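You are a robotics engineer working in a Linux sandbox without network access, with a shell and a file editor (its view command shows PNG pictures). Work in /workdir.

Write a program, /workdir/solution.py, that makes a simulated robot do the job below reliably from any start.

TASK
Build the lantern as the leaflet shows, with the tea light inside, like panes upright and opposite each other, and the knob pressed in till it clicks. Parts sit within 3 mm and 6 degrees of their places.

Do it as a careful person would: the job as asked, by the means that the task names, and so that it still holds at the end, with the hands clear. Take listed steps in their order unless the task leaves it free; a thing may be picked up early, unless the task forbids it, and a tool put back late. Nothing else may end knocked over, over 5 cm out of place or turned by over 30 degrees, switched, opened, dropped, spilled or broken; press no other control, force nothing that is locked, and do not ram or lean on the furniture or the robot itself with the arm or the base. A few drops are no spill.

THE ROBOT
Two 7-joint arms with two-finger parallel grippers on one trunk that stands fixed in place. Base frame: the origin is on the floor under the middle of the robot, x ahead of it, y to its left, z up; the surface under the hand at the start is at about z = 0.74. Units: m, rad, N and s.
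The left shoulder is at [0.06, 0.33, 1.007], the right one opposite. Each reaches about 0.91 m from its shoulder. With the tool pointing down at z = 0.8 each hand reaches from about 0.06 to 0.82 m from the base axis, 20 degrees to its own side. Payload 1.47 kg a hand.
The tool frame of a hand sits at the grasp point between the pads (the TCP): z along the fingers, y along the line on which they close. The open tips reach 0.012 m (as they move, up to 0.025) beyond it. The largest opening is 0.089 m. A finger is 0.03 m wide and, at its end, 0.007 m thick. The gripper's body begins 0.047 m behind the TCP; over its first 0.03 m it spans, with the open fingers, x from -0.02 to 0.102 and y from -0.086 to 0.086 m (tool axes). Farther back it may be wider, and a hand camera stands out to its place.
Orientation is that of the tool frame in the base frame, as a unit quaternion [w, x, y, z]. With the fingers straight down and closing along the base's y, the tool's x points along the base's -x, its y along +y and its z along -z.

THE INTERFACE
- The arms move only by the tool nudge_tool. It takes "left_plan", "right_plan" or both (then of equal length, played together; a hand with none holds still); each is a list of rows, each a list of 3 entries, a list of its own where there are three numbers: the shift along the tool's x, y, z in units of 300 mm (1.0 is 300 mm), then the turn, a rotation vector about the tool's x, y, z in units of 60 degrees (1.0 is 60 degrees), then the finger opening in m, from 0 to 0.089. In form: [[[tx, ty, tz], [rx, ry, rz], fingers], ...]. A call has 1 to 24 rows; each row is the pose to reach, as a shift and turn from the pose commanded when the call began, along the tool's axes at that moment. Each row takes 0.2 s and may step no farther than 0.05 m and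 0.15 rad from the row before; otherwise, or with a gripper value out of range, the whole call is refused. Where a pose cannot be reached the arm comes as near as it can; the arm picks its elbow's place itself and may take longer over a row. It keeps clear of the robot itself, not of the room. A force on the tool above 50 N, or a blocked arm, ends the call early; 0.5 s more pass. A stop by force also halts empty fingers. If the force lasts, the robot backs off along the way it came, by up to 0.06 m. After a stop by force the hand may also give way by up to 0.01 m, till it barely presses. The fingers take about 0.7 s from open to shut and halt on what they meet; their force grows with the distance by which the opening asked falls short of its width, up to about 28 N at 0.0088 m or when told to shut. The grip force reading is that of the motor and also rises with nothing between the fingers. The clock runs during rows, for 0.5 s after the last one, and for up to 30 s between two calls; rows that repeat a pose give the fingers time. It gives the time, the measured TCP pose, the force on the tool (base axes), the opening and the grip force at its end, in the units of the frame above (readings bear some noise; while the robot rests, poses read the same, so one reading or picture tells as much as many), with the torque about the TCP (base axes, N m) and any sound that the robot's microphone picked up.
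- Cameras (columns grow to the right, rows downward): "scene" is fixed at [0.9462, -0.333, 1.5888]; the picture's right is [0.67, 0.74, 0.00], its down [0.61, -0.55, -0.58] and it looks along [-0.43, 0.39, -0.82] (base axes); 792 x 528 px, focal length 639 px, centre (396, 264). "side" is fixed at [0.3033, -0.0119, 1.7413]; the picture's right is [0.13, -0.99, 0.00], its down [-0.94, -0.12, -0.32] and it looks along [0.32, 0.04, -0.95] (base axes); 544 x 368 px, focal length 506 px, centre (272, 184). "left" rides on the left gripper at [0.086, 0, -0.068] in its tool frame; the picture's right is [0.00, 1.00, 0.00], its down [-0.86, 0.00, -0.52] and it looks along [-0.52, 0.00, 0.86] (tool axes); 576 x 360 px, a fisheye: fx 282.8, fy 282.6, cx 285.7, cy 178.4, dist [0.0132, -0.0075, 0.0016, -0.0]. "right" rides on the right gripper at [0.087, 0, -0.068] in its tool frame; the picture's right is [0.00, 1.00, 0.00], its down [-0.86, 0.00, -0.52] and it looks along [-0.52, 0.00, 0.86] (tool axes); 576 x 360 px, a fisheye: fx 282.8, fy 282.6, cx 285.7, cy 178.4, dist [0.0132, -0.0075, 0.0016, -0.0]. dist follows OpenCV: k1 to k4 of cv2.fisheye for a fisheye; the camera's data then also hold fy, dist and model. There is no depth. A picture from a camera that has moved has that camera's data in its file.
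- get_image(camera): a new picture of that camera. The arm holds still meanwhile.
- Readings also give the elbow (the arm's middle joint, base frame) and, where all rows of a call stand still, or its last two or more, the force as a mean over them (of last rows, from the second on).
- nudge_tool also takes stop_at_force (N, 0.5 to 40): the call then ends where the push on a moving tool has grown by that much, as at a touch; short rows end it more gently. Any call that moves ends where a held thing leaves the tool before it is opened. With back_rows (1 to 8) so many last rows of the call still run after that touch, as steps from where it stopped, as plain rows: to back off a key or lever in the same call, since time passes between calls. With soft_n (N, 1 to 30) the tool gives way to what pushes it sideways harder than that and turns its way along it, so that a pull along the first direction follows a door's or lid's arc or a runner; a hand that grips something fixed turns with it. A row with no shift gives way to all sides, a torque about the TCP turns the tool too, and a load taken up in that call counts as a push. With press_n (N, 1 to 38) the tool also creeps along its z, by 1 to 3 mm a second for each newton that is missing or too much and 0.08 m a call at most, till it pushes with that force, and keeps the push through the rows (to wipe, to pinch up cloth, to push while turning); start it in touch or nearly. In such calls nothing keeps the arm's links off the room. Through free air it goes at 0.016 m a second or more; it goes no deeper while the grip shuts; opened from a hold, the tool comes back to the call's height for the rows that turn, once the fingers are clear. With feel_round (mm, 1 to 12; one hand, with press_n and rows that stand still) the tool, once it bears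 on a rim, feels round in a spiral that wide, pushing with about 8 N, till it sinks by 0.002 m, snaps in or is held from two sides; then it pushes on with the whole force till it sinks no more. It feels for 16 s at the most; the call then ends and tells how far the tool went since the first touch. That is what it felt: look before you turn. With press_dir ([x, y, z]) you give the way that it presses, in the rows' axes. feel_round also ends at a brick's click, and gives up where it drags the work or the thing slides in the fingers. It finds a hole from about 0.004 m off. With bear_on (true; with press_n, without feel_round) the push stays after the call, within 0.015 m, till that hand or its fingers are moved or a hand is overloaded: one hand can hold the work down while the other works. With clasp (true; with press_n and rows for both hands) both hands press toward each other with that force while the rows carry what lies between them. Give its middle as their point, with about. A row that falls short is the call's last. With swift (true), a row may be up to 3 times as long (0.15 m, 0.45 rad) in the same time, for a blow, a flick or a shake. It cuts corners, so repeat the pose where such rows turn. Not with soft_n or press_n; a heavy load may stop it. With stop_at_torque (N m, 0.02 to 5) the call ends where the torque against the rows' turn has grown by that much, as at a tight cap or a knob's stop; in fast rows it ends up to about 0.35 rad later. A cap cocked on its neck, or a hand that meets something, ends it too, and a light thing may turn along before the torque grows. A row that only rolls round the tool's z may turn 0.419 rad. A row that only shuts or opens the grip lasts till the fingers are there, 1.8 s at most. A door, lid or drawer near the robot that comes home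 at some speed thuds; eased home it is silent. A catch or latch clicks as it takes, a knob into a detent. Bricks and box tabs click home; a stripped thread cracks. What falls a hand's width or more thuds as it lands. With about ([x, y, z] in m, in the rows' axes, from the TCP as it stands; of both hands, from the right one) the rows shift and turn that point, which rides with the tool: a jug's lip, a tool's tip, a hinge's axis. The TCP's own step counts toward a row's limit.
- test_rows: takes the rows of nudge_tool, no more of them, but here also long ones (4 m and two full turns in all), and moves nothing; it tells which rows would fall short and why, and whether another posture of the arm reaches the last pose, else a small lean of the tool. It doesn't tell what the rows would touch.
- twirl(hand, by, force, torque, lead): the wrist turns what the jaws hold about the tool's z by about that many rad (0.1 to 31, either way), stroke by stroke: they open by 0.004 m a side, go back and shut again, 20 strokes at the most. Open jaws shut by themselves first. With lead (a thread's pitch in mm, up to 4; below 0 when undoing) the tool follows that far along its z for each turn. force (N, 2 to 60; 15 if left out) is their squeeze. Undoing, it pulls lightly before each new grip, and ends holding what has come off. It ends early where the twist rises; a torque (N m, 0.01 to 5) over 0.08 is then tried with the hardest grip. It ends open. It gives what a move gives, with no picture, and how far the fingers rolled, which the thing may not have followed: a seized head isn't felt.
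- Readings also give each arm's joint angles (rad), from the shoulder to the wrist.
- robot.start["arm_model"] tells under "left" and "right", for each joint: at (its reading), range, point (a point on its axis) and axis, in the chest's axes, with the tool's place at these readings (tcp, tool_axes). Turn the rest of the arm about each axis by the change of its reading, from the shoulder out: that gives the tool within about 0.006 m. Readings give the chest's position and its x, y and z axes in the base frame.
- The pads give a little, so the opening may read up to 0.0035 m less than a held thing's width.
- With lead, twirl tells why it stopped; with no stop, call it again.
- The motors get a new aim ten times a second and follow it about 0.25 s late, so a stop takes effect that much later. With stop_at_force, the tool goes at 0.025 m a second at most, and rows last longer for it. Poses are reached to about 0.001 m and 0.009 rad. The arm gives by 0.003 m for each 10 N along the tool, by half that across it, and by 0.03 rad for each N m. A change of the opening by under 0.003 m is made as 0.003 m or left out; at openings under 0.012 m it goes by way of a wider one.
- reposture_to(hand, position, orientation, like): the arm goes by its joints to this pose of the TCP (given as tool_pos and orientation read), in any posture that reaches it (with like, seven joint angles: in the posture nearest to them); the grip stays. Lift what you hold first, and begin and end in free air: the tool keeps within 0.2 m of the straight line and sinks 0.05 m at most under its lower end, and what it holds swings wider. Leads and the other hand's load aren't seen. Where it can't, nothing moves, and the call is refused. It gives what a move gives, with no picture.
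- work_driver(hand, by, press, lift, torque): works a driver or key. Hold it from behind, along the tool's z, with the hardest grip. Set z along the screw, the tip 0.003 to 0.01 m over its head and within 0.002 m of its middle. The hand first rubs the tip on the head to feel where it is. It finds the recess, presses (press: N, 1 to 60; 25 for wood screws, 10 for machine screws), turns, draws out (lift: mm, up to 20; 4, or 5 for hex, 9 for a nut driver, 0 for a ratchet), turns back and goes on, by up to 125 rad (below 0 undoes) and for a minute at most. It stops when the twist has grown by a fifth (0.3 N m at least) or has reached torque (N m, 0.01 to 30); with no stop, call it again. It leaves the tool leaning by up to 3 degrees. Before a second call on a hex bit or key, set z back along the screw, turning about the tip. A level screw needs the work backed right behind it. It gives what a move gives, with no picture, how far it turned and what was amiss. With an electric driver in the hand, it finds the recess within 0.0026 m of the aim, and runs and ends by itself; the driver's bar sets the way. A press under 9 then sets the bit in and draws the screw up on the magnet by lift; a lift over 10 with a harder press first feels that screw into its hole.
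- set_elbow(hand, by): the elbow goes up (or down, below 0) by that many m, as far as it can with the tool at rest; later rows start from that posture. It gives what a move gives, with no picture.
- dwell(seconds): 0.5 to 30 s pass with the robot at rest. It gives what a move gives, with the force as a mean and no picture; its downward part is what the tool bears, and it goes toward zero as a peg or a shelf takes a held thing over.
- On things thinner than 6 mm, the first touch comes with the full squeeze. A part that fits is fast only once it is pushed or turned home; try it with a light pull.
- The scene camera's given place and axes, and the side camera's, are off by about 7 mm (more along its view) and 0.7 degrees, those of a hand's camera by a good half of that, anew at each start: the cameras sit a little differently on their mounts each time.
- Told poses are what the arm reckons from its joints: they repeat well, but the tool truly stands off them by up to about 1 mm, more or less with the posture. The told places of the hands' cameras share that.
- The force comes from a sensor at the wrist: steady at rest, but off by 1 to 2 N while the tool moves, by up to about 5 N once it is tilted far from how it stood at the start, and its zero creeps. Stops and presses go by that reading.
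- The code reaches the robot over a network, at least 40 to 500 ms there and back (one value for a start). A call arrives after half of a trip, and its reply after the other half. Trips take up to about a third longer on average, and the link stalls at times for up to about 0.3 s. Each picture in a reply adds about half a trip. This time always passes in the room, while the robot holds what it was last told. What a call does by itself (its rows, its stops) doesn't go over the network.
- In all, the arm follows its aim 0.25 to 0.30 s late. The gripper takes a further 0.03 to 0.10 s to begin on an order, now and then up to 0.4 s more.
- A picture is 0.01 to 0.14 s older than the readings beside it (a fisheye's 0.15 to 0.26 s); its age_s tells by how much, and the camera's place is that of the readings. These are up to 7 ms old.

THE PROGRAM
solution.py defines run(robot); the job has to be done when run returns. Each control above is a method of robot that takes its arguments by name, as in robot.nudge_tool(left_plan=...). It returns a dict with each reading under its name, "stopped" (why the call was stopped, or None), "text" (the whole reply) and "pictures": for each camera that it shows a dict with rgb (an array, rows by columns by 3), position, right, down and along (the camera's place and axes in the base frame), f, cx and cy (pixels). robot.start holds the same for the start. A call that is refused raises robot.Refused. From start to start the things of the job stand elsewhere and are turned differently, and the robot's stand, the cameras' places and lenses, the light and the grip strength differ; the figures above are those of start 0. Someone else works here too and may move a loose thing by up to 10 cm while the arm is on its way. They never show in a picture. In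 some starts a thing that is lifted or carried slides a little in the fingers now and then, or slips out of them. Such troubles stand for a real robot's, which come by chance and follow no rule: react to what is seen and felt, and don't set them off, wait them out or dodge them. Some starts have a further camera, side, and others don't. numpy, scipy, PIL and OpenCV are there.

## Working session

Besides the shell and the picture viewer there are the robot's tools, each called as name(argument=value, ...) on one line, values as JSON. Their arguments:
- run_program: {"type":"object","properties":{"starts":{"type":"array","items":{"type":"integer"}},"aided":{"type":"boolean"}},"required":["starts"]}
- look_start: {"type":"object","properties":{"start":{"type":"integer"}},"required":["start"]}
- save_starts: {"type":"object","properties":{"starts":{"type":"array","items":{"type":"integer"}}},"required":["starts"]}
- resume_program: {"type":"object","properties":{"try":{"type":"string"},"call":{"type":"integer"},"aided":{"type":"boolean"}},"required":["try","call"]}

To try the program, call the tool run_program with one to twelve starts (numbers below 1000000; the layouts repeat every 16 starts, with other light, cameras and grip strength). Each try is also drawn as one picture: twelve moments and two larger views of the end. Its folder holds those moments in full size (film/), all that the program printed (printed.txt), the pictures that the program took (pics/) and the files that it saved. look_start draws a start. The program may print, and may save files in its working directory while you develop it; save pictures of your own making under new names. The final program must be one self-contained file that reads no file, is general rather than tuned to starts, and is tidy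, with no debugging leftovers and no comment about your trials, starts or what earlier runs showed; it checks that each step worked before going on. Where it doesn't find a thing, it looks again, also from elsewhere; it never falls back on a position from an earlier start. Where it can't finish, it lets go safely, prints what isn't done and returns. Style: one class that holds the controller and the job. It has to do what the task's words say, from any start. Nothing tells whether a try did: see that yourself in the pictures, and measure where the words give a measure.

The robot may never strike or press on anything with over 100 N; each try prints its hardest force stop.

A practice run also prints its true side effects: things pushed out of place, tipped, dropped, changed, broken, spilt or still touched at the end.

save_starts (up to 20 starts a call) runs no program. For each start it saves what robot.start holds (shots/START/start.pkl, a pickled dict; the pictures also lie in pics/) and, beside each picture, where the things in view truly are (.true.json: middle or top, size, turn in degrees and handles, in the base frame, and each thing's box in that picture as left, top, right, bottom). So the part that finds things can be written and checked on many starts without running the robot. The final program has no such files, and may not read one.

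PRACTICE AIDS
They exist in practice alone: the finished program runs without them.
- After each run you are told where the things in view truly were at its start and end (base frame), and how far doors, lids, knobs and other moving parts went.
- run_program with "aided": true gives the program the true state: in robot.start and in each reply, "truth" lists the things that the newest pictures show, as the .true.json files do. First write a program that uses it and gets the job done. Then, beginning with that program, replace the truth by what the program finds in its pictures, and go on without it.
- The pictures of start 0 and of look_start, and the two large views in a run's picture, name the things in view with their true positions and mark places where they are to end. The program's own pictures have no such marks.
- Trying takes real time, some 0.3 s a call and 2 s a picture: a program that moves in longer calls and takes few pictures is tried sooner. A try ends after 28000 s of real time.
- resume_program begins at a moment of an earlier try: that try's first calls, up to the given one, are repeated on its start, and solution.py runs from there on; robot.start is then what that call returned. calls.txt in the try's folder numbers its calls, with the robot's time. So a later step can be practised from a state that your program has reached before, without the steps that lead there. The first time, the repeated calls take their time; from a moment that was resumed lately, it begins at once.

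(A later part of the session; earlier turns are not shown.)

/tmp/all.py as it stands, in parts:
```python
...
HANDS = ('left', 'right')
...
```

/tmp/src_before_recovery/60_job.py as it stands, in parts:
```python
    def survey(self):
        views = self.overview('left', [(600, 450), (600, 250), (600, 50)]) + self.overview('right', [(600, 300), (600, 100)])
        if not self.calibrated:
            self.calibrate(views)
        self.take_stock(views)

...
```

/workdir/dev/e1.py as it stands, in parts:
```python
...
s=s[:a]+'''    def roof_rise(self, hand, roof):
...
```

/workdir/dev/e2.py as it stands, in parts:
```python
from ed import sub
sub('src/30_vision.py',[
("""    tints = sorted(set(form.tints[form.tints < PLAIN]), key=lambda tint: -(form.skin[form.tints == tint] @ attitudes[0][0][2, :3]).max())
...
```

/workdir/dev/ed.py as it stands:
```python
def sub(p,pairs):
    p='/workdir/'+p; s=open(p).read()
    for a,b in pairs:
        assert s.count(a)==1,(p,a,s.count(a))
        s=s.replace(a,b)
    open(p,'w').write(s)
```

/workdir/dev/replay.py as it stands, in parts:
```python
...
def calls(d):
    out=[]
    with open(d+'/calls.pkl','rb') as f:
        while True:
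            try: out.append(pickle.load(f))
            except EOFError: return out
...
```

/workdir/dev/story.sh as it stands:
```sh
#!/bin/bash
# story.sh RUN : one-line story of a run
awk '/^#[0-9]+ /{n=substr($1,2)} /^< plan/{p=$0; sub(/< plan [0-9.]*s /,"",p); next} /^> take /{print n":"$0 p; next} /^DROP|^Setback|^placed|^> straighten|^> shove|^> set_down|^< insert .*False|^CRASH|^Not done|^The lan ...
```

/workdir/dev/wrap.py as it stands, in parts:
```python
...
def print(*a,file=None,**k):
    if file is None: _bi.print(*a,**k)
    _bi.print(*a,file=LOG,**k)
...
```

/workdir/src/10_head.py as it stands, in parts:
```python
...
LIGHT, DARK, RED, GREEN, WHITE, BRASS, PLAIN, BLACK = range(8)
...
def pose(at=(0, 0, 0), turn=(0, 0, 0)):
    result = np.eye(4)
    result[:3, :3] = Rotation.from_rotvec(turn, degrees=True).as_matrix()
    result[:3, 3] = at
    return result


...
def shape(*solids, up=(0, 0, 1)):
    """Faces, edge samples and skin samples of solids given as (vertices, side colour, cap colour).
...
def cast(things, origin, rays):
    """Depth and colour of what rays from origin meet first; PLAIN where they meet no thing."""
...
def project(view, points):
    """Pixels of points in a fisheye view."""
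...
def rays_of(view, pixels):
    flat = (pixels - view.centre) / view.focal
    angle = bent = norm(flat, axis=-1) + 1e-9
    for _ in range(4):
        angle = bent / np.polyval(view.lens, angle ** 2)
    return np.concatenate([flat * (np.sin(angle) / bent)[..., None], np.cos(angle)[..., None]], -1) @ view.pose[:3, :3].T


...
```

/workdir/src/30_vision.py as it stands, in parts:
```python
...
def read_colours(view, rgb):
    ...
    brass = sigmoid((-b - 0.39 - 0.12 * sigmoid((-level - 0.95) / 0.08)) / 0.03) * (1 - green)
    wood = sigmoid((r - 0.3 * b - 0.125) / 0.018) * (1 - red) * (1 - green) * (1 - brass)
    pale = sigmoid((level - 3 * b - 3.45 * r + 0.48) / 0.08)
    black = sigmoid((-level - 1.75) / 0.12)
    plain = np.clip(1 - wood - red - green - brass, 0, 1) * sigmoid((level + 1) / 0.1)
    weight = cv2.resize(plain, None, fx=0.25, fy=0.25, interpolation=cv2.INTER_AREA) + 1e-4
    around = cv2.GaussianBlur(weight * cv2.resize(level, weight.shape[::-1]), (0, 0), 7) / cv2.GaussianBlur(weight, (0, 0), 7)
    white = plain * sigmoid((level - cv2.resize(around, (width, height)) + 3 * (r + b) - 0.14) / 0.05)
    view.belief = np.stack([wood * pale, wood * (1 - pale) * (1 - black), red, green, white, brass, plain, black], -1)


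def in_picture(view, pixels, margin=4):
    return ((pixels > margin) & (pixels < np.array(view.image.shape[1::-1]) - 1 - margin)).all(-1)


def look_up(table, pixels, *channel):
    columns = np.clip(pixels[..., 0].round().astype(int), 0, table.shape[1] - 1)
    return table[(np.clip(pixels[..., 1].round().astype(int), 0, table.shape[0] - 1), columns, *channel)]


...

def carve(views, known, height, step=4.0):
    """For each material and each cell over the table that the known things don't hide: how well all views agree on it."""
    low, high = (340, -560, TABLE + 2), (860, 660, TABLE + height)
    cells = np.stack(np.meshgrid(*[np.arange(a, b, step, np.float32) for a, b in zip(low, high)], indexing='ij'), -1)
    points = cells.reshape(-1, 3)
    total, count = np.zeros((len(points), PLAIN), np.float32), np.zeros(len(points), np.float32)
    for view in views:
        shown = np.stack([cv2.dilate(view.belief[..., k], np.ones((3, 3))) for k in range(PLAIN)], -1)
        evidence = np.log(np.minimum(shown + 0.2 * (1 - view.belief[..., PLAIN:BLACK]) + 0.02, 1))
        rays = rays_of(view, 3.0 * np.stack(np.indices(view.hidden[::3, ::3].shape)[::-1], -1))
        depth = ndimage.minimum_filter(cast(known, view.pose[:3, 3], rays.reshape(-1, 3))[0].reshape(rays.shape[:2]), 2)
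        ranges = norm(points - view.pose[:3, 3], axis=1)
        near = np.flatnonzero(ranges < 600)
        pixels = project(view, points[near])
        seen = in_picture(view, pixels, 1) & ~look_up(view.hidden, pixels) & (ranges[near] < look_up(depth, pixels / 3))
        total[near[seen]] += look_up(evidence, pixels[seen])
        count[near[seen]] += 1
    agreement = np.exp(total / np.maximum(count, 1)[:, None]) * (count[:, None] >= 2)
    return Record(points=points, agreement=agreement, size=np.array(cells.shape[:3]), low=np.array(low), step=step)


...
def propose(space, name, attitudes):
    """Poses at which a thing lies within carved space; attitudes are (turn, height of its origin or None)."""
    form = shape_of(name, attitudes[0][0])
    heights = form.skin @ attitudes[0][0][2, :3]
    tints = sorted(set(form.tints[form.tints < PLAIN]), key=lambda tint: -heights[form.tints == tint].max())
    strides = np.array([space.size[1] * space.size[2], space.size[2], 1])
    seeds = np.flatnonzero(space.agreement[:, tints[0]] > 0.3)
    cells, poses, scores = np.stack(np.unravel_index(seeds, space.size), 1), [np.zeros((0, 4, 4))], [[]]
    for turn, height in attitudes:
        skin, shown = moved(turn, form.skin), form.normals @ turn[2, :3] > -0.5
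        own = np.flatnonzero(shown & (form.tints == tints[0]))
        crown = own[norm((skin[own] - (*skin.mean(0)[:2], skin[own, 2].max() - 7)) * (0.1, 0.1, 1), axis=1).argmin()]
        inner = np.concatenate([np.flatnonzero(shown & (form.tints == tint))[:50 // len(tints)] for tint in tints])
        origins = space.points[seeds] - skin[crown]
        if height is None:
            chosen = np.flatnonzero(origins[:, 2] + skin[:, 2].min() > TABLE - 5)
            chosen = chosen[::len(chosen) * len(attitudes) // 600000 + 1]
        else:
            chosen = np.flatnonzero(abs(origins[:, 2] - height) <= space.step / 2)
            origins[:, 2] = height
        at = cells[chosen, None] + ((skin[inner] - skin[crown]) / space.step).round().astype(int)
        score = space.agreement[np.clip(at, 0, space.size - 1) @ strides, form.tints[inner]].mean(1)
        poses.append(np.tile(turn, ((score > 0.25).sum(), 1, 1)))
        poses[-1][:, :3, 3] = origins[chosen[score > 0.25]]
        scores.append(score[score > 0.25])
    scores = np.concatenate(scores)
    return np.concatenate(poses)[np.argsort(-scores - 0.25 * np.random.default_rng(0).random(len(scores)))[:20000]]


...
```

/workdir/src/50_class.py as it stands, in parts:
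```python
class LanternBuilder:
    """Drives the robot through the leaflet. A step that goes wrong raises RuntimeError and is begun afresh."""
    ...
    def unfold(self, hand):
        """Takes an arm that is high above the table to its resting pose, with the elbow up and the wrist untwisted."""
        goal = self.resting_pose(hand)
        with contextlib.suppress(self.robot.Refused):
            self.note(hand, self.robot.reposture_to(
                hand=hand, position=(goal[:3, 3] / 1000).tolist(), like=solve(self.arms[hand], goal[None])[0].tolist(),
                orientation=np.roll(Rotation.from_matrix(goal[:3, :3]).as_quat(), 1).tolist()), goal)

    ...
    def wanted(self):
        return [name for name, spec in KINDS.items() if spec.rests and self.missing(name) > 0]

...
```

```bash
cd /workdir; cat dev/replay.py; cat dev/wrap.py; ls dev
```

```text
from t_common import *
def calls(d):
    out=[]
    with open(d+'/calls.pkl','rb') as f:
        while True:
            try: out.append(pickle.load(f))
            except EOFError: return out
class Fake:
    Refused=ValueError
    def __init__(s,start): s.start=start
    def get_image(s,camera): return s.pic
def offset_of(d):
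    import re
    m=re.search(r"^#(\d+) ",open(d+"/log.txt").read(),re.M); return int(m[1])-1 if m else 0
def views_of(d,mount=None,only=None):
    C=calls(d); fk=Fake(C[0][2]); b=LanternBuilder(fk); V={}
    if mount: b.mount=mount
    for n,(name,kw,r) in enumerate(C,offset_of(d)):
        if isinstance(r,str): continue
        if name=='get_image':
            if only is not None and n not in only: continue
            fk.pic=r; v=b.look(kw['camera']); v.rgb=r['pictures'][kw['camera']]['rgb']; v.n=n; v.truth=r.get('truth'); v.tool=b.tool(kw['camera']); V[n]=v
        elif 'left_tool_pos' in r: b.reading=r
    return b,V
def truth_of(s):
    import json
    T=[]
    for f in glob.glob(f'/workdir/shots/{s%16}/pics/*.true.json'):
        j=json.load(open(f)); T+= j if isinstance(j,list) else j.get('things',j.get('truth'))
    return from_truth(T)
def calibrated(d,only=None):
    C=calls(d); N=[n for n,c in enumerate(C) if c[0]=='get_image'][:20]
    fx=d+'/mount.pkl'
    if not os.path.exists(fx):
        b,V=views_of(d,only=N[10:]); T=from_truth([t for v in V.values() for t in v.truth or []]) or truth_of(int(d.split('start')[-1])); base=[t for t in T if t.kind=='base'][0]; m={}
        for h in HANDS:
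            m[h]=np.eye(4); fit([base],[],[v for v in V.values() if v.hand==h],(8,8,0.3,0.1,0.1,4),(14,9,5,3,2,2),mount=m[h])
        pickle.dump(m,open(fx,'wb'))
    return views_of(d,pickle.load(open(fx,'rb')),only)
def fits_of(d):
    out=[]
    with open(d+'/fits.pkl','rb') as f:
        while True:
            try: out.append(pickle.load(f))
            except EOFError: return out
def scene_of(d,F,V=None):
    V=V or views_of(d,only=[n for n,_ in F['views']])[1]; vs=[]
    for n,p in F['views']: v=Record(**vars(V[n])); v.pose=p; vs.append(v)
    mk=lambda k,p:Record(kind=k,shape=shape_of(k,p),pose=p)
    return [mk(k,p) for k,p in zip(F['kinds'],F['before'])],[mk(k,p) for k,p in F['scenery']],vs
def fitpic(v,group,scenery,sc=4,r=300,cls=False):
    im=cv2.resize(classpic(v) if cls else (255*(v.rgb[:,:,::-1]/255.)**0.7).astype(np.uint8),None,fx=sc,fy=sc,interpolation=cv2.INTER_CUBIC)
    for t in group:
        P,N,Cc=expected_edges(v,t,group+scenery)
        if len(P)<2: continue
        px=project(v,P); off,lk,_=trace_edges(v,px,N,Cc,4)
        for u,n,o,l in zip(px,N,off,lk):
            f=lambda x:tuple(np.round((x+0.5)*sc-0.5).astype(int).tolist())
            if l>0.3: cv2.line(im,f(u),f(u+o*n),(0,255,255),1)
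            cv2.circle(im,f(u),2,(255,255,0) if l>0.3 else (255,0,255),-1)
    c=project(v,moved(group[0].pose,group[0].shape.middle))*sc
    return cv2.getRectSubPix(im,(2*r,2*r),tuple(map(float,c)))
def state_of(d,n='end'):
    b=LanternBuilder.__new__(LanternBuilder); b.__dict__.update(pickle.load(open(f'/workdir/runs/{d}/state_{n}.pkl','rb')))
    for t in b.things: t.shape=shape_of(t.kind,t.pose); t.doubt=ANY_WAY if t.doubt==ANY_WAY else t.doubt; t.__dict__.setdefault('snags',0)
    b.__dict__.setdefault('setbacks',[0]*13); b.__dict__.setdefault('homes',[])
    return b

# ---------------- dev wrapper
import pickle as _pk, time as _tm, builtins as _bi, traceback as _tb
LOG=open('log.txt','w',buffering=1)
np.set_printoptions(precision=2,suppress=True,linewidth=220)
_T=[]
_NM={'base':'lantern base','post':'grooved post','tea light':'battery tea light','red pane':'red star pane','green pane':'green tree pane','frame':'top frame','roof':'lantern roof','knob':'brass knob'}
def _err(t):
    mid=moved(t.pose,t.shape.middle); c=[x for x in _T if x['name']==_NM.get(t.kind,t.kind)]
    if not c: return ''
    x=min(c,key=lambda x:norm(np.array(x['centre'])*1000-mid)); yaw=np.degrees(np.arctan2(t.pose[1,0],t.pose[0,0])); per=360 if t.kind=='post' else 90
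    return f" ERR {mid-np.array(x['centre'])*1000} yaw {(yaw-x['yaw']+per/2)%per-per/2:.1f} tilt {np.degrees(np.arccos(min(1,t.pose[2,2]))):.1f}/{x.get('tilt')}"
class _Rec:
    def __init__(s,r): s._r=r; s.start=r.start; s.Refused=r.Refused; s.n=0; s.f=open('calls.pkl','wb'); s.t=r.start['t']; s._dump(('start',{},r.start))
    def _dump(s,x): _pk.dump(x,s.f); s.f.flush()
    def __getattr__(s,name):
        fn=getattr(s._r,name)
        def call(**kw):
            s.n+=1
            if 'DRILL' in globals() and name=='nudge_tool': _drill(kw)
            try: r=fn(**kw)
            except s.Refused as e:
                s._dump((name,kw,str(e))); print(f'#{s.n} {name} REFUSED {e}',file=LOG); raise
            s._dump((name,kw,r)); s.t=r.get('t',s.t)
            if name=='get_image' and r.get('truth'): _T[:]=r['truth']
            h=kw.get('hand') or kw.get('camera') or ('left' if 'left_plan' in kw else 'right')
            if name=='get_image': print(f'#{s.n} pic {h}',file=LOG)
            else:
                if 'DRILL' in globals() and DRILL.get('fired'): print('DROP',DRILL.pop('fired'),file=LOG)
                ex=[l for l in r['text'].split('\n') if not l.startswith(('left_','right_','t:','chest','stopped','left joints allow','right joints allow'))]
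                print(f"#{s.n} t={s.t} {name} {h} n={len(kw.get(h+'_plan',[]))} {({k:v for k,v in kw.items() if k not in('left_plan','right_plan','hand','position','orientation','like')})} p={np.array(r[h+'_tool_pos'])*1000} w={r[h+'_width']*1000:.1f} F={r[h+'_wrist_force']} {str(r['stopped'])[:90] if r['stopped'] else ''} {ex if ex else ''}",file=LOG)
            return r
        return call
_fit=fit
_FITS=open('fits.pkl','wb'); _REC=[]
def fit(group,scenery,views,spread,*a,**k):
    before=[t.pose.copy() for t in group]; vp=[v.pose.copy() for v in views]
    p=group[0].pose.copy(); q=_fit(group,scenery,views,spread,*a,**k); d=group[0].pose
    _pk.dump(dict(kinds=[t.kind for t in group],before=before,after=[t.pose.copy() for t in group],views=[(v.n,p) for v,p in zip(views,vp)],scenery=[(t.kind,t.pose.copy()) for t in scenery if not any(t is g for g in group)],spread=spread,a=a,k=k,q=q,n=_REC[0].n),_FITS); _FITS.flush()
    if spread[0]>2e-3: print(f"      fit {group[0].kind}{'+' if len(group)>1 else ''} v={len(views)} q={q:.2f} at {d[:3,3]} moved {(d-p)[:3,3]} turned {turn_of(d@inv(p))}"+_err(group[0]),file=LOG)
    return q
def print(*a,file=None,**k):
    if file is None: _bi.print(*a,**k)
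    _bi.print(*a,file=LOG,**k)
def _trace(name):
    f=getattr(LanternBuilder,name,None)
    if f is None: return
    def g(self,*a,**k):
        t=_tm.process_time(); print(f"> {name} {[getattr(x,'kind',x) for x in [y[0] if isinstance(y,list) and y and name=='fetch' else getattr(y,'slot',y) for y in a] if isinstance(x,str) or hasattr(x,'kind')]}",file=LOG)
        r=f(self,*a,**k)
        print(f"< {name} {_tm.process_time()-t:.1f}s {r if isinstance(r,(float,bool,np.floating)) else (r.hand,round(r.cost),r.grasp.width,getattr(r.errand,'turn',0),getattr(r.errand,'short',0),round(float(lean_of(r.grasp.start@r.grasp.tool))),round(float(lean_of(r.errand.goal@r.grasp.tool)))) if name=='plan' and r else [(t.kind,t.pose[:3,3].round().tolist()) for t in self.things] if name=='take_stock' else ''}",file=LOG); return r
    setattr(LanternBuilder,name,g)
for _n in 'straighten insert shove take put plan survey calibrate take_stock press_knob examine settle_base fetch set_down check detours find_lantern'.split(): _trace(_n)
_admit=LanternBuilder.admit
def _adm(self,part,slot):
    off=(inv(self.base.pose@slot.pose)@part.pose)[:3,3].round(1); r=_admit(self,part,slot)
    if r: print('placed',part.kind,off,file=LOG)
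    return r
LanternBuilder.admit=_adm
_look=LanternBuilder.look
def _lk(self,hand):
    v=_look(self,hand); v.n=_REC[0].n; return v
LanternBuilder.look=_lk
_run=run
def run(robot):
    t=_tm.time(); r=_Rec(robot); _REC.append(r); _run(r); print('real',round(_tm.time()-t),'cpu',round(_tm.process_time()))
def _snap(name):
    f=getattr(LanternBuilder,name,None)
    if f is None: return
    def g(self,*a,**k):
        n=_REC[0].n; _pk.dump({k_:v for k_,v in vars(self).items() if k_!='robot'},open(f'state_{n}.pkl','wb')); print(f'= state {n}',file=LOG)
        return f(self,*a,**k)
    setattr(LanternBuilder,name,g)
for _n in ('fetch','press_knob'): _snap(_n)
def _resumed(robot,run_,n):
    b=LanternBuilder.__new__(LanternBuilder); b.__dict__.update(_pk.load(open(f'/workdir/runs/{run_}/state_{n}.pkl','rb'))); b.robot=robot; robot.n=n; _B.append(b)
    b.__dict__.setdefault('setbacks',[0]*13); b.__dict__.setdefault('homes',[])
    for t in b.things: t.shape=shape_of(t.kind,t.pose); t.doubt=ANY_WAY if t.doubt==ANY_WAY else t.doubt; t.__dict__.setdefault('snags',0)
    return b
_init=LanternBuilder.__init__; _B=[]
def _ini(self,robot): _init(self,robot); _B.append(self)
LanternBuilder.__init__=_ini
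_run2=run
def run(robot):
    try: _run2(robot)
    except Exception as e:
        print('CRASH',repr(e),[f'{f.name}:{f.lineno}' for f in _tb.extract_tb(e.__traceback__) if f.name not in('g','run')])
    finally:
        if _B: _pk.dump({k_:v for k_,v in vars(_B[-1]).items() if k_!='robot'},open('state_end.pkl','wb'))
around.py
bench.py
cal0.py
cal1.py
collect1.py
colours.pkl
cover.py
coverage.py
drops
dropsim.py
e.py
e1.py
e2.py
ed.py
exp_drill.py
exp_knob.py
exp_mini.py
exp_multi.py
exp_res.py
exp_survey.py
fix0_left.npy
gauge_eval.py
gauges.py
ge2.py
ge3.py
head0.py
kin0.py
kin1.py
kn.py
knobs.py
knobstat.py
lean.py
lg.sh
lg2.sh
lib0.py
m1.py
meas0.py
mont.py
pics.py
pm.py
pm2.py
replay.py
res.sh
restock.py
seg.sh
sketch.py
story.sh
summ.py
t1.py
t10.py
t11.py
t12.py
t13.py
t14.py
t15.py
t16.py
t17.py
t18.py
t19.py
t2.py
t20.py
t3.py
t4.py
t5.py
t6.py
t7.py
t8.py
t9.py
t_common.py
track.py
vis0.py
wrap.py
```

```bash
cd /workdir/dev; cat t_common.py | head -40; cat restock.py; cat ../runs/034_start109/film/* 2>/dev/null | head -c 0; ls ../runs/034_start109/film; ls -la ../runs/034_start109 ../runs/034_start110
```

```text
import sys,pickle,glob,time,os
import numpy as np, cv2
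np.set_printoptions(precision=2,suppress=True,linewidth=220)
def loadsrc(g,upto='99'):
    exec(compile(''.join(open(f).read() for f in sorted(glob.glob('/workdir/src/[0-9]*.py')) if os.path.basename(f)[:2]<=upto),'core','exec'),g)
loadsrc(globals(),os.environ.get('UPTO','99'))
NAMES={'lantern base':'base','grooved post':'post','battery tea light':'tea light','red star pane':'red pane','green tree pane':'green pane','top frame':'frame','lantern roof':'roof','brass knob':'knob','frame rest':'frame rest','post block':'post block','pane block':'pane block'}
def from_truth(T):
    out=[]
    for t in T:
        k=NAMES.get(t['name'])
        if not k: continue
        f=SHAPES[k]; c=np.array(t['centre'])*1000
        P=yawed(t['yaw'],c)
        if k=='knob': P=P@pose(turn=(0,t['tilt'],0))
        P=P@pose(-f.middle)
        if any(o.kind==k and norm(o.pose[:3,3]-P[:3,3])<8 for o in out): continue
        out.append(Record(kind=k,shape=f,pose=P,t=t))
    return out
def rawview(f,h=None):
    r=pickle.load(open(f,'rb')); h,pic=list(r['pictures'].items())[0]
    told=np.eye(4); told[:3,:3]=Rotation.from_matrix(np.column_stack([pic['right'],pic['down'],pic['along']])).as_matrix(); told[:3,3]=np.array(pic['position'])*1000
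    fx=os.path.dirname(f)+f'/fix_{h}.npy'; x=np.load(fx) if os.path.exists(fx) else np.zeros(6)
    return Record(told=told,pose=told@pose(x[:3]*1000,np.degrees(x[3:])),focal=np.array([pic['f'],pic['fy']]),centre=np.array([pic['cx'],pic['cy']]),lens=np.r_[np.array(pic['dist'])[::-1],1],rgb=pic['rgb'],r=r,hand=h)
def overlay(v,things,sc=3,crop=None,rgb=None):
    im=(255*((v.rgb if rgb is None else rgb)[:,:,::-1]/255.)**0.7).astype(np.uint8); im=cv2.resize(im,None,fx=sc,fy=sc,interpolation=cv2.INTER_CUBIC)
    for t in things:
        P=moved(t.pose,t.shape.edges[:,:3]); d=P-v.pose[:3,3]; dep,_=cast(things,v.pose[:3,3],unit(d))
        for u in project(v,P[dep>norm(d,axis=1)-0.5]):
            if abs(u).max()<2000: cv2.circle(im,tuple(np.round((u+0.5)*sc-0.5).astype(int).tolist()),1,(255,255,0),-1)
    if crop is not None:
        c=(project(v,np.array(crop[0],float))*sc).astype(int); r=crop[1]
        im=cv2.getRectSubPix(im,(2*r,2*r),tuple(map(float,c)))
    return im
def mont(ims,cols,out='/workdir/view/a.png'):
    H=max(i.shape[0] for i in ims);W=max(i.shape[1] for i in ims); rows=(len(ims)+cols-1)//cols
    o=np.zeros((rows*H,cols*W,3),np.uint8)
    for k,i in enumerate(ims): o[(k//cols)*H:(k//cols)*H+i.shape[0],(k%cols)*W:(k%cols)*W+i.shape[1]]=i
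    cv2.imwrite(out,o)
def fullview(f,nofix=False):
# restock.py RUN kind n n n ... : take_stock offline on recorded views, with the things known at that time
from replay import *
import t_common
d='/workdir/runs/'+sys.argv[1]; kind=sys.argv[2]; N=list(map(int,sys.argv[3:])); b=state_of(sys.argv[1]); V=views_of(d,b.mount,only=N)[1]; vs=[V[n] for n in N]
f=[f for f in fits_of(d) if f['n']==N[-1] and f['kinds'][0]=='base'][0]; g,sc,_=scene_of(d,f,V)
b.things=g+sc; b.base=g[0]
for t in b.things: t.doubt=ANY_WAY
for s in b.slots: s.part=None
for t in g[1:]: min([s for s in b.slots if s.kind==t.kind],key=lambda s:norm((b.base.pose@s.pose-t.pose)[:3,3])).part=t
INV={v:k for k,v in NAMES.items()}; T=[t for t in vs[-1].truth if t['name']==INV[kind]]
print('wanted',b.wanted(),'truth',[(t['centre'],t['tilt'],t['yaw']) for t in T])
_m=LanternBuilder.measure; seen=set()
def m(self,t,views,*a,**k):
    q=_m(self,t,views,*a,**k); key=(round(q,2),tuple(moved(t.pose,t.shape.middle).round()))
    if key not in seen and q>0.15: print(f'  {t.kind} q={q:.2f}',moved(t.pose,t.shape.middle),f'tilt {tilt_of(t.pose):.0f}',t.pose[:3,2])
    seen.add(key); return q
LanternBuilder.measure=m
known=list(b.things); t0=time.time(); b.take_stock(vs); print('time',round(time.time()-t0,1))
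new=[t for t in b.things if not among(t,known)]
for t in new: print('FOUND',t.kind,moved(t.pose,t.shape.middle),round(tilt_of(t.pose)),'bedded',moved(bedded(t),t.shape.middle),round(tilt_of(bedded(t))))
if new: mont([fitpic(v,new[:1],b.scenery(new[0]),4,150) for v in vs],5)
00_0s.png
01_7s.png
02_23s.png
03_31s.png
04_38s.png
05_52s.png
06_60s.png
07_74s.png
08_80s.png
09_87s.png
10_103s.png
11_103s.png
../runs/034_start109:
total 16956
drwxr-xr-x   4 agent agent     4096 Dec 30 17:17 .
drwxr-xr-x 107 agent agent     4096 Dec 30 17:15 ..
-rw-r--r--   1 agent agent 15737045 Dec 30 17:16 calls.pkl
-rw-r--r--   1 agent agent      941 Jan  1  1970 calls.txt
drwxr-xr-x   2 agent agent     4096 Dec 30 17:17 film
-rw-r--r--   1 agent agent  1474732 Jan  1  1970 film.png
-rw-r--r--   1 agent agent     8068 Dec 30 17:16 fits.pkl
-rw-r--r--   1 agent agent     3179 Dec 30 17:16 log.txt
drwxr-xr-x   2 agent agent     4096 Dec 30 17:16 pics
-rw-r--r--   1 agent agent        0 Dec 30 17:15 printed.txt
-rw-r--r--   1 agent agent   109639 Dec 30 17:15 solution.py

../runs/034_start110:
total 17000
drwxr-xr-x   4 agent agent     4096 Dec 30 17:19 .
drwxr-xr-x 107 agent agent     4096 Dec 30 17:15 ..
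-rw-r--r--   1 agent agent 15741757 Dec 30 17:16 calls.pkl
-rw-r--r--   1 agent agent      972 Jan  1  1970 calls.txt
drwxr-xr-x   2 agent agent     4096 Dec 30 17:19 film
-rw-r--r--   1 agent agent  1519192 Jan  1  1970 film.png
-rw-r--r--   1 agent agent     8068 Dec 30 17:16 fits.pkl
-rw-r--r--   1 agent agent     3262 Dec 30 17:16 log.txt
drwxr-xr-x   2 agent agent     4096 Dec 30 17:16 pics
-rw-r--r--   1 agent agent        0 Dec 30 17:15 printed.txt
-rw-r--r--   1 agent agent   109639 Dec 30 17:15 solution.py
```

```bash
cd /workdir/dev; cat > mem1.py <<'E'
# replay a run's first survey offline and report peak memory per stage
from replay import *
import resource, tracemalloc
d='/workdir/runs/'+sys.argv[1]; C=calls(d)
class R:
    Refused=ValueError
    def __init__(s): s.start=C[0][2]; s.n=0
    def __getattr__(s,name):
        def call(**kw):
            s.n+=1
            if s.n>=len(C): raise SystemExit('end of record')
            assert C[s.n][0]==name,(s.n,name,C[s.n][0])
            if isinstance(C[s.n][2],str): raise ValueError
            return C[s.n][2]
        return call
import t_common
G=t_common.__dict__
def watch(name):
    f=G[name]
    def g(*a,**k):
        tracemalloc.reset_peak(); b0=tracemalloc.get_traced_memory()[0]; t=time.time(); r=f(*a,**k); p=tracemalloc.get_traced_memory()[1]
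        if p-b0>30e6 or time.time()-t>1: print(name,[x for x in a if isinstance(x,str)],f'base {b0/1e6:.0f} MB peak +{(p-b0)/1e6:.0f} MB {time.time()-t:.1f}s rss {resource.getrusage(0).ru_maxrss/1e3:.0f}',len(r) if hasattr(r,'__len__') else '',flush=True)
        return r
    G[name]=g
for n in 'carve propose best_poses'.split(): watch(n)
tracemalloc.start()
b=LanternBuilder(R())
for h in HANDS: b.unfold(h)
try: b.survey()
finally: print(b.wanted(),'rss',resource.getrusage(0).ru_maxrss/1e3)
E
sed -n '/def build/,$p' ../src/60_job.py; (ulimit -v 3500000; timeout 500 python mem1.py 034_start109 2>&1 | tail -40)
```

```text
    def build(self):
        for hand in HANDS:
            self.unfold(hand)
        for _ in range(100):
            done = self.progress()
            if self.finished or self.setbacks[done] > 9:
                break
            try:
                self.advance()
            except (RuntimeError, self.robot.Refused) as trouble:
                print(f'Setback: {trouble}.')
                self.setbacks[done] += 1
                self.surveyed = False
                for part in filter(None, self.held.values()):
                    if self.setbacks[done] % 2 == 0:
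                        self.errand = errand_to(part.origin)
        self.stand_back()
        undone = [slot.kind for slot in self.slots if slot.part is None] + ['click of the knob'] * (not self.clicked)
        print(f"Not done: {', '.join(undone)}." if undone else 'The lantern is built.')


def run(robot):
    LanternBuilder(robot).build()
carve [] base 93 MB peak +32 MB 0.2s rss 257 
propose ['base'] base 99 MB peak +37 MB 0.1s rss 257 20000
carve [] base 150 MB peak +206 MB 2.3s rss 528 
propose ['base'] base 197 MB peak +40 MB 0.2s rss 528 20000
[] rss 527.652
```

```bash
cd /workdir; for r in runs/034_*; do echo $r $(stat -c %y $r/solution.py | cut -c12-19) $(stat -c %y $r/log.txt | cut -c12-19) $(stat -c %y $r/film | cut -c12-19) $(tail -1 $r/log.txt | cut -c1-60) $(du -sm $r | cut -f1)MB; done; dmesg 2>&1 | tail -5; df -h /workdir /tmp; du -sh runs; cat /sys/fs/cgroup/memory.events 2>/dev/null; cat /sys/fs/cgroup/memory.peak /sys/fs/cgroup/memory.max 2>/dev/null
```

```text
runs/034_start103 17:14:43 17:34:13 17:34:29 real 1167 cpu 115 166MB
runs/034_start106 17:14:58 17:40:35 17:40:55 real 1536 cpu 134 190MB
runs/034_start107 17:14:43 17:37:11 17:37:29 real 1346 cpu 115 157MB
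runs/034_start108 17:15:15 17:37:40 17:37:58 real 1344 cpu 122 172MB
runs/034_start109 17:15:17 17:16:51 17:17:07 > take_stock [] 26MB
runs/034_start110 17:15:00 17:16:54 17:19:23 > take_stock [] 27MB
runs/034_start111 17:15:00 18:39:08 18:40:02 real 5047 cpu 1659 454MB
runs/034_start112 17:14:43 17:48:27 17:49:02 real 2022 cpu 271 215MB
runs/034_start120 17:15:17 17:42:27 17:42:47 real 1628 cpu 171 223MB
runs/034_start97 17:14:59 17:37:18 17:37:35 real 1337 cpu 117 173MB
runs/034_start98 17:15:18 17:37:54 17:38:16 real 1354 cpu 135 178MB
runs/034_start99 17:14:44 17:55:51 17:56:22 real 2466 cpu 287 311MB
bash: line 312: dmesg: command not found
Filesystem      Size  Used Avail Use% Mounted on
/dev/vda        252G   17G   65G  21% /
/dev/vda        252G   17G   65G  21% /
14G	runs
```

```bash
cd /workdir/dev; python - <<'E'
from ed import sub
sub('src/30_vision.py',[
("""    view.belief = np.stack([wood * pale, wood * (1 - pale) * (1 - black), red, green, white, brass, plain, black], -1)
""","""    layers = [wood * pale, wood * (1 - pale) * (1 - black), red, green, white, brass, plain, black]
    view.belief = np.stack(layers, -1).astype(np.float16)
"""),
("""    cells = np.stack(np.meshgrid(*[np.arange(a, b, step, np.float32) for a, b in zip(low, high)], indexing='ij'), -1)
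    points = cells.reshape(-1, 3)
    total, count = np.zeros((len(points), PLAIN), np.float32), np.zeros(len(points), np.float32)
    for view in views:
        shown = np.stack([cv2.dilate(view.belief[..., k], np.ones((3, 3))) for k in range(PLAIN)], -1)
        evidence = np.log(np.minimum(shown + 0.2 * (1 - view.belief[..., PLAIN:BLACK]) + 0.02, 1))
        rays = rays_of(view, 3.0 * np.stack(np.indices(view.hidden[::3, ::3].shape)[::-1], -1))
        depth = ndimage.minimum_filter(cast(known, view.pose[:3, 3], rays.reshape(-1, 3))[0].reshape(rays.shape[:2]), 2)
        ranges = norm(points - view.pose[:3, 3], axis=1)
        near = np.flatnonzero(ranges < 600)
        pixels = project(view, points[near])
        seen = in_picture(view, pixels, 1) & ~look_up(view.hidden, pixels) & (ranges[near] < look_up(depth, pixels / 3))
        total[near[seen]] += look_up(evidence, pixels[seen])
        count[near[seen]] += 1
    agreement = np.exp(total / np.maximum(count, 1)[:, None]) * (count[:, None] >= 2)
    return Record(points=points, agreement=agreement, size=np.array(cells.shape[:3]), low=np.array(low), step=step)
""","""    cells = np.stack(np.meshgrid(*[np.arange(a, b, step, np.int16) for a, b in zip(low, high)], indexing='ij', copy=False), -1)
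    totals, counts = np.zeros((*cells.shape[:3], PLAIN), np.float16), np.zeros(cells.shape[:3], np.uint8)
    for view in views:
        belief = view.belief.astype(np.float32)
        shown = np.stack([cv2.dilate(belief[..., k], np.ones((3, 3))) for k in range(PLAIN)], -1)
        evidence = np.log(np.minimum(shown + 0.2 * (1 - belief[..., PLAIN:BLACK]) + 0.02, 1))
        rays = rays_of(view, 3.0 * np.stack(np.indices(view.hidden[::3, ::3].shape)[::-1], -1))
        depth = ndimage.minimum_filter(cast(known, view.pose[:3, 3], rays.reshape(-1, 3))[0].reshape(rays.shape[:2]), 2)
        for points, total, count in zip(cells, totals, counts):
            ranges, pixels = norm(points - view.pose[:3, 3], axis=-1), project(view, points)
            seen = in_picture(view, pixels, 1) & ~look_up(view.hidden, pixels)
            seen &= ranges < np.minimum(look_up(depth, pixels / 3), 600)
            total[seen] += look_up(evidence, pixels[seen])
            count += seen
    for total, count in zip(totals, counts[..., None]):
        total[:] = np.exp(total / np.maximum(count, 1)) * (count >= 2)
    return Record(points=cells.reshape(-1, 3), agreement=totals.reshape(-1, PLAIN), size=np.array(counts.shape),
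                  low=np.array(low), step=step)
"""),
("def carve(views, known, height, step=4.0):","def carve(views, known, height, step=4):"),
("""        score = space.agreement[np.clip(at, 0, space.size - 1) @ strides, form.tints[inner]].mean(1)
""","""        score = space.agreement[np.clip(at, 0, space.size - 1) @ strides, form.tints[inner]].mean(1, float)
"""),
])
E
sed -n 1,188p ../src/10_head.py | grep -n -A14 "^def project"; (timeout 500 python mem1.py 034_start109 2>&1 | tail -40)
```

```text
167:def project(view, points):
168-    """Pixels of points in a fisheye view."""
169-    local = (points - view.pose[:3, 3]) @ view.pose[:3, :3]
170-    aside = np.hypot(local[..., 0], local[..., 1]) + 1e-9
171-    angle = np.arctan2(aside, local[..., 2])
172-    bent = angle * np.polyval(view.lens, np.minimum(angle, 1.4) ** 2)
173-    return local[..., :2] * (bent / aside)[..., None] * view.focal + view.centre
174-
175-
176-def rays_of(view, pixels):
177-    flat = (pixels - view.centre) / view.focal
178-    angle = bent = norm(flat, axis=-1) + 1e-9
179-    for _ in range(4):
180-        angle = bent / np.polyval(view.lens, angle ** 2)
181-    return np.concatenate([flat * (np.sin(angle) / bent)[..., None], np.cos(angle)[..., None]], -1) @ view.pose[:3, :3].T
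carve [] base 60 MB peak +30 MB 0.7s rss 223 
propose ['base'] base 63 MB peak +37 MB 0.2s rss 223 20000
carve [] base 96 MB peak +52 MB 3.4s rss 298 
propose ['base'] base 120 MB peak +40 MB 0.2s rss 298 20000
[] rss 297.74
```

```bash
cd /workdir; bash dev/story.sh 034_start112 | cut -c1-220 | head -120
```

```text
49:tea light(L1,38,15,0,0,0); 66:OK; 71:post(L1,18,0,0,0,0); 93:OK; 99:post(L1,18,0,0,0,0); 124:OK; 133:post(L4,18,0,0,0,0); 160:OK; 165:post(L1,18,0,0,0,0); 191:OK; 197:red pane(R23,3,0,22,2,0); 227:OK; 227:straighten [
```

```bash
cd /workdir; cat dev/story.sh dev/seg.sh; cat runs/034_start112/printed.txt | head -30; bash dev/seg.sh 034_start112 226 290 200
```

```text
#!/bin/bash
# story.sh RUN : one-line story of a run
awk '/^#[0-9]+ /{n=substr($1,2)} /^< plan/{p=$0; sub(/< plan [0-9.]*s /,"",p); next} /^> take /{print n":"$0 p; next} /^DROP|^Setback|^placed|^> straighten|^> shove|^> set_down|^< insert .*False|^CRASH|^Not done|^The lantern/{print n":"$0}' /workdir/runs/$1/log.txt | sed -e "s/Setback: the //; s/placed \([a-z ]*\) \[.*/OK/; s/ out of the fingers//; s/'//g; s/, /,/g; s/> take \[\([a-z ]*\)\]/\1/; s/< insert.*False/miss/; s/is not where it was seen/NOTSEEN/; s/could not be grasped as it lay/NOGRASP/; s/(left,/(L/; s/(right,/(R/; s/DROP (.*/DROP/; s/> //" | awk -F: '{k=$2; if(k==last){c++} else {if(NR>1)printf "%s%s; ",prev,(c>1?" x"c:""); prev=$0; last=k; c=1}} END{print prev}'
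#!/bin/bash
# seg.sh RUN from to [width] : condensed log between two calls
awk -v a=$2 -v b=$3 '/^#[0-9]+ /{k=substr($1,2)+0} k>=a && k<=b' /workdir/runs/$1/log.txt | grep -v "^> plan\|^< take\|^= state\|^< examine\|^< fetch" | sed -e 's/nudge_tool //; s/ {} / /; s/  */ /g; s/\[ /[/g; s/ \]/]/g; s/ at \[.*ERR/ ERR/; s/, .press_dir[^]]*\]//; s/ t=[0-9.]*//; s/stopped in row \([0-9]*\).*by as much as.*/STOP\1/; s/.stop_at_force.: /saf/; s/ right / R /; s/ left / L /; s/ n=[0-9]*//' | awk '/ pic /{printf "%s ",$1; next} /^ fit/{if($2==last && $2!="base+"){q=substr($4,3)+0; if(q>bq+0.1){bq=q;keep=$0}; next} if(keep)print keep; keep=$0; last=$2; bq=substr($4,3)+0; next} {if(keep)print keep; keep=""; last=""; print}' | cut -c1-${4:-130}
Setback: the lantern is not where it was seen.
Setback: a post does not stand upright.
Setback: a post does not stand upright.
Setback: a post does not stand upright.
Setback: a post does not stand upright.
Setback: a post does not stand upright.
Setback: the left hand has no clear way.
Setback: the left hand has no clear way.
Setback: the left hand has no clear way.
Setback: the left hand has no clear way.
Setback: the left hand has no clear way.
Setback: the left hand has no clear way.
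Setback: the left hand has no clear way.
Setback: the left hand has no clear way.
Setback: the left hand has no clear way.
Setback: the left hand has no clear way.
While standing back: the left hand has no clear way.
Not done: post, post, post, post, red pane, red pane, green pane, green pane, frame, roof, knob, click of the knob.
real 2022 cpu 271
#226 #227  fit base+ v=1 q=0.85 ERR [0.28 0.71 -1.36] yaw -0.1 tilt 0.1/0
 fit base+ v=1 q=0.75 ERR [1.07 -0.38 -1.5] yaw -0.1 tilt 0.1/0
 fit red pane v=2 q=0.63 ERR [-0.15 0.76 -0.1] yaw -1.3 tilt 1.0/0
placed red pane [-1.8 -0.2 1.3]
 fit post v=2 q=0.89 ERR [-0.24 0.33 -0.89] yaw 0.1 tilt 7.5/7
< put 2.7s 
> straighten ['post']
#228 L p=[370.5 539.9 1059.5] w=88.7 F=[0.4, 0.0, -0.5] 
#229 R p=[370.3 -539.4 1061.9] w=12.8 F=[0.4, 0.1, -0.6] 
#230 R p=[557.9 -34.4 909.2] w=88.4 F=[0.5, 0.0, -0.3] 
#231 #232 R p=[528.8 -25.8 906.8] w=88.4 F=[0.6, 0.2, -0.6] 
#233  fit post v=2 q=0.91 ERR [-0.13 0.69 -0.9] yaw -0.4 tilt 7.4/7
#234 R p=[370.4 -539.1 1061.7] w=88.4 F=[0.9, 0.2, -0.5] 
#235 L p=[526.1 -23.2 905.3] w=0.0 F=[0.3, -0.1, -0.2] 
#236 L {saf5} p=[525.3 -22.1 869.8] w=0.0 F=[0.4, -0.3, -0.4] 
#237 L {saf6} p=[545.3 -17.9 870.2] w=0.0 F=[0.0, -0.1, 0.1] 
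#238 L p=[541.2 -19.3 910.3] w=0.0 F=[0.3, 0.0, -0.5] 
#239 L p=[371.1 540.5 1059.6] w=0.0 F=[0.2, 0.1, -0.2] 
#240 R p=[557.8 -34.3 909.7] w=88.4 F=[0.4, 0.2, -0.6] 
#241 #242 R p=[527.9 -24.4 907.8] w=88.4 F=[0.5, -0.2, -0.3] 
#243  fit post v=2 q=0.88 ERR [0.12 1.01 -0.61] yaw -2.1 tilt 0.4/0
< straighten 1.8s 
> fetch ['red pane']
> examine ['red pane']
#244 R p=[651.5 -137.8 901.3] w=88.4 F=[0.8, 0.1, -0.4] 
#245 #246 R p=[650.9 -123.7 899.5] w=88.4 F=[0.5, 0.2, -0.4] 
#247  fit red pane v=2 q=0.93 ERR [0.78 0.45 -0.72] yaw 0.8 tilt 1.7/2
< plan 1.0s ('right', 28, 3, 0, 22, 2, 0)
> take ['red pane']
#248 R p=[651. -123.7 899.7] w=22.4 F=[0.4, 0.2, -0.7] 
#249 R p=[655.8 -144.3 862.6] w=22.4 F=[0.6, 0.0, -0.4] 
#250  fit red pane v=3 q=0.92 ERR [0.5 0.69 -0.75] yaw 0.3 tilt 2.4/2
#251 R p=[655.9 -144.2 852.7] w=22.4 F=[0.5, -0.2, -0.4] 
#252 R {saf5} p=[654.8 -143.5 822.2] w=22.4 F=[0.5, 0.0, -0.7] 
#253 R p=[654.9 -143.9 822.3] w=2.7 F=[1.1, -1.6, -0.3] 
#254 R p=[654.6 -143. 877.8] w=2.7 F=[0.3, -0.2, -0.9] 
> put ['right', 'red pane']
#255 R p=[585. 75.9 985.1] w=2.7 F=[0.2, 0.0, -0.9] 
#256 L p=[557.1 235.4 1015.4] w=88.7 F=[1.4, 0.5, 1.4] 
#257 #258  fit base+ v=1 q=0.89 ERR [0.44 0.23 -1.15] yaw -0.1 tilt 0.1/0
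 fit base+ v=1 q=0.88 ERR [1.3 -1.32 -1.23] yaw -0.2 tilt 0.3/0
 fit post v=2 q=0.91 ERR [0.2 0.23 -0.6] yaw 0.0 tilt 0.1/0
 fit red pane v=2 q=0.78 ERR [0.34 0.02 0.26] yaw 0.1 tilt 0.6/0
#259 R p=[585.2 75.8 958.9] w=2.7 F=[0.8, -0.4, -0.8] 
#260 #261  fit base+ v=1 q=0.89 ERR [0.32 0.16 -1.15] yaw -0.0 tilt 0.1/0
 fit base+ v=1 q=0.88 ERR [1.15 -1.46 -1.29] yaw -0.3 tilt 0.3/0
 fit post v=2 q=0.90 ERR [0.05 0.19 -0.6] yaw 0.0 tilt 0.2/0
 fit red pane v=2 q=0.84 ERR [-0.19 -0.02 0.38] yaw 0.1 tilt 0.3/0
#262 R p=[586. 75.5 946.5] w=2.7 F=[0.7, -0.3, -0.8] 
#263 R p=[586. 76.6 946.4] w=2.7 F=[0.7, -0.3, -0.9] 
> insert ['right', 'red pane']
#264 R {saf4} p=[586.6 75.9 903.6] w=2.7 F=[0.5, -0.3, -0.5] 
#265 #266  fit base+ v=1 q=0.86 ERR [0.4 0.4 -1.07] yaw -0.1 tilt 0.0/0
 fit base+ v=1 q=0.89 ERR [1.12 -1.52 -1.34] yaw -0.2 tilt 0.2/0
 fit post v=2 q=0.90 ERR [0.27 0.46 -0.67] yaw -0.1 tilt 0.2/0
#267 R {saf4} p=[585.8 76.5 854.] w=2.7 F=[0.7, -0.6, -0.9] 
#268 R {saf4} p=[586.5 76.1 851.9] w=2.7 F=[0.8, -0.4, -0.6] 
#269 #270  fit base+ v=1 q=0.78 ERR [0.27 0.01 -1.03] yaw 0.1 tilt 0.1/0
 fit base+ v=1 q=0.79 ERR [1.06 -1.87 -1.68] yaw -0.2 tilt 0.1/0
 fit post v=2 q=0.73 ERR [-0.08 0.12 -0.83] yaw -0.4 tilt 0.2/0
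< insert 0.8s True
#271 R p=[586.4 76.2 852.] w=12.8 F=[0.5, -0.4, -0.5] 
#272 R p=[585.9 76.6 892.3] w=12.8 F=[0.7, -0.5, -1.0] 
#273 #274  fit base+ v=1 q=0.83 ERR [0.54 0.12 -1.54] yaw -0.0 tilt 0.1/0
 fit base+ v=1 q=0.76 ERR [1.01 -1.71 -1.53] yaw -0.2 tilt 0.1/0
 fit red pane v=2 q=0.49 ERR [0.27 1.08 -0.34] yaw -2.5 tilt 2.1/0
placed red pane [-1.2 0.2 1.3]
 fit post v=2 q=0.91 ERR [-0.17 0.05 -1.01] yaw -1.5 tilt 0.2/0
< put 3.0s 
> fetch ['green pane']
> examine ['green pane']
#275 L p=[370.6 540.6 1060.3] w=88.7 F=[0.4, -0.1, -0.2] 
#276 R p=[667.1 -185.4 900.1] w=88.7 F=[0.6, -0.3, -0.7] 
#277 #278 R p=[667. -171.5 899.4] w=88.7 F=[0.7, -0.2, -0.6] 
#279  fit green pane v=2 q=0.93 ERR [-0.16 0.89 -0.42] yaw -0.0 tilt 0.1/0
< plan 1.6s ('right', 24, 3, 0, 22, 0, 0)
> take ['green pane']
#280 R p=[666.9 -171.4 899.2] w=22.4 F=[0.6, -0.2, -0.6] 
#281 R p=[668.7 -188.3 862.3] w=22.4 F=[0.6, -0.2, -0.7] 
#282  fit green pane v=3 q=0.79 ERR [-0.14 0.86 0.19] yaw -0.1 tilt 0.4/0
#283 R p=[668.7 -188.2 853.5] w=22.4 F=[0.6, -0.3, -0.8] 
#284 R {saf5} p=[668.6 -187.7 823.7] w=22.4 F=[0.6, -0.3, -0.6] 
#285 R p=[668.9 -188.5 824.] w=2.7 F=[1.4, -1.5, -0.7] 
#286 R p=[669. -188. 878.9] w=2.7 F=[0.5, -0.6, -1.1] 
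> put ['right', 'green pane']
#287 R p=[554.3 26.3 985.6] w=2.7 F=[0.8, -0.5, -1.1] 
#288 L p=[420.4 174.6 1107.2] w=88.7 F=[1.4, 1.5, -0.1] 
#289 L p=[325. 27. 1039.8] w=88.7 F=[1.9, 2.0, 0.5] 
#290 
```

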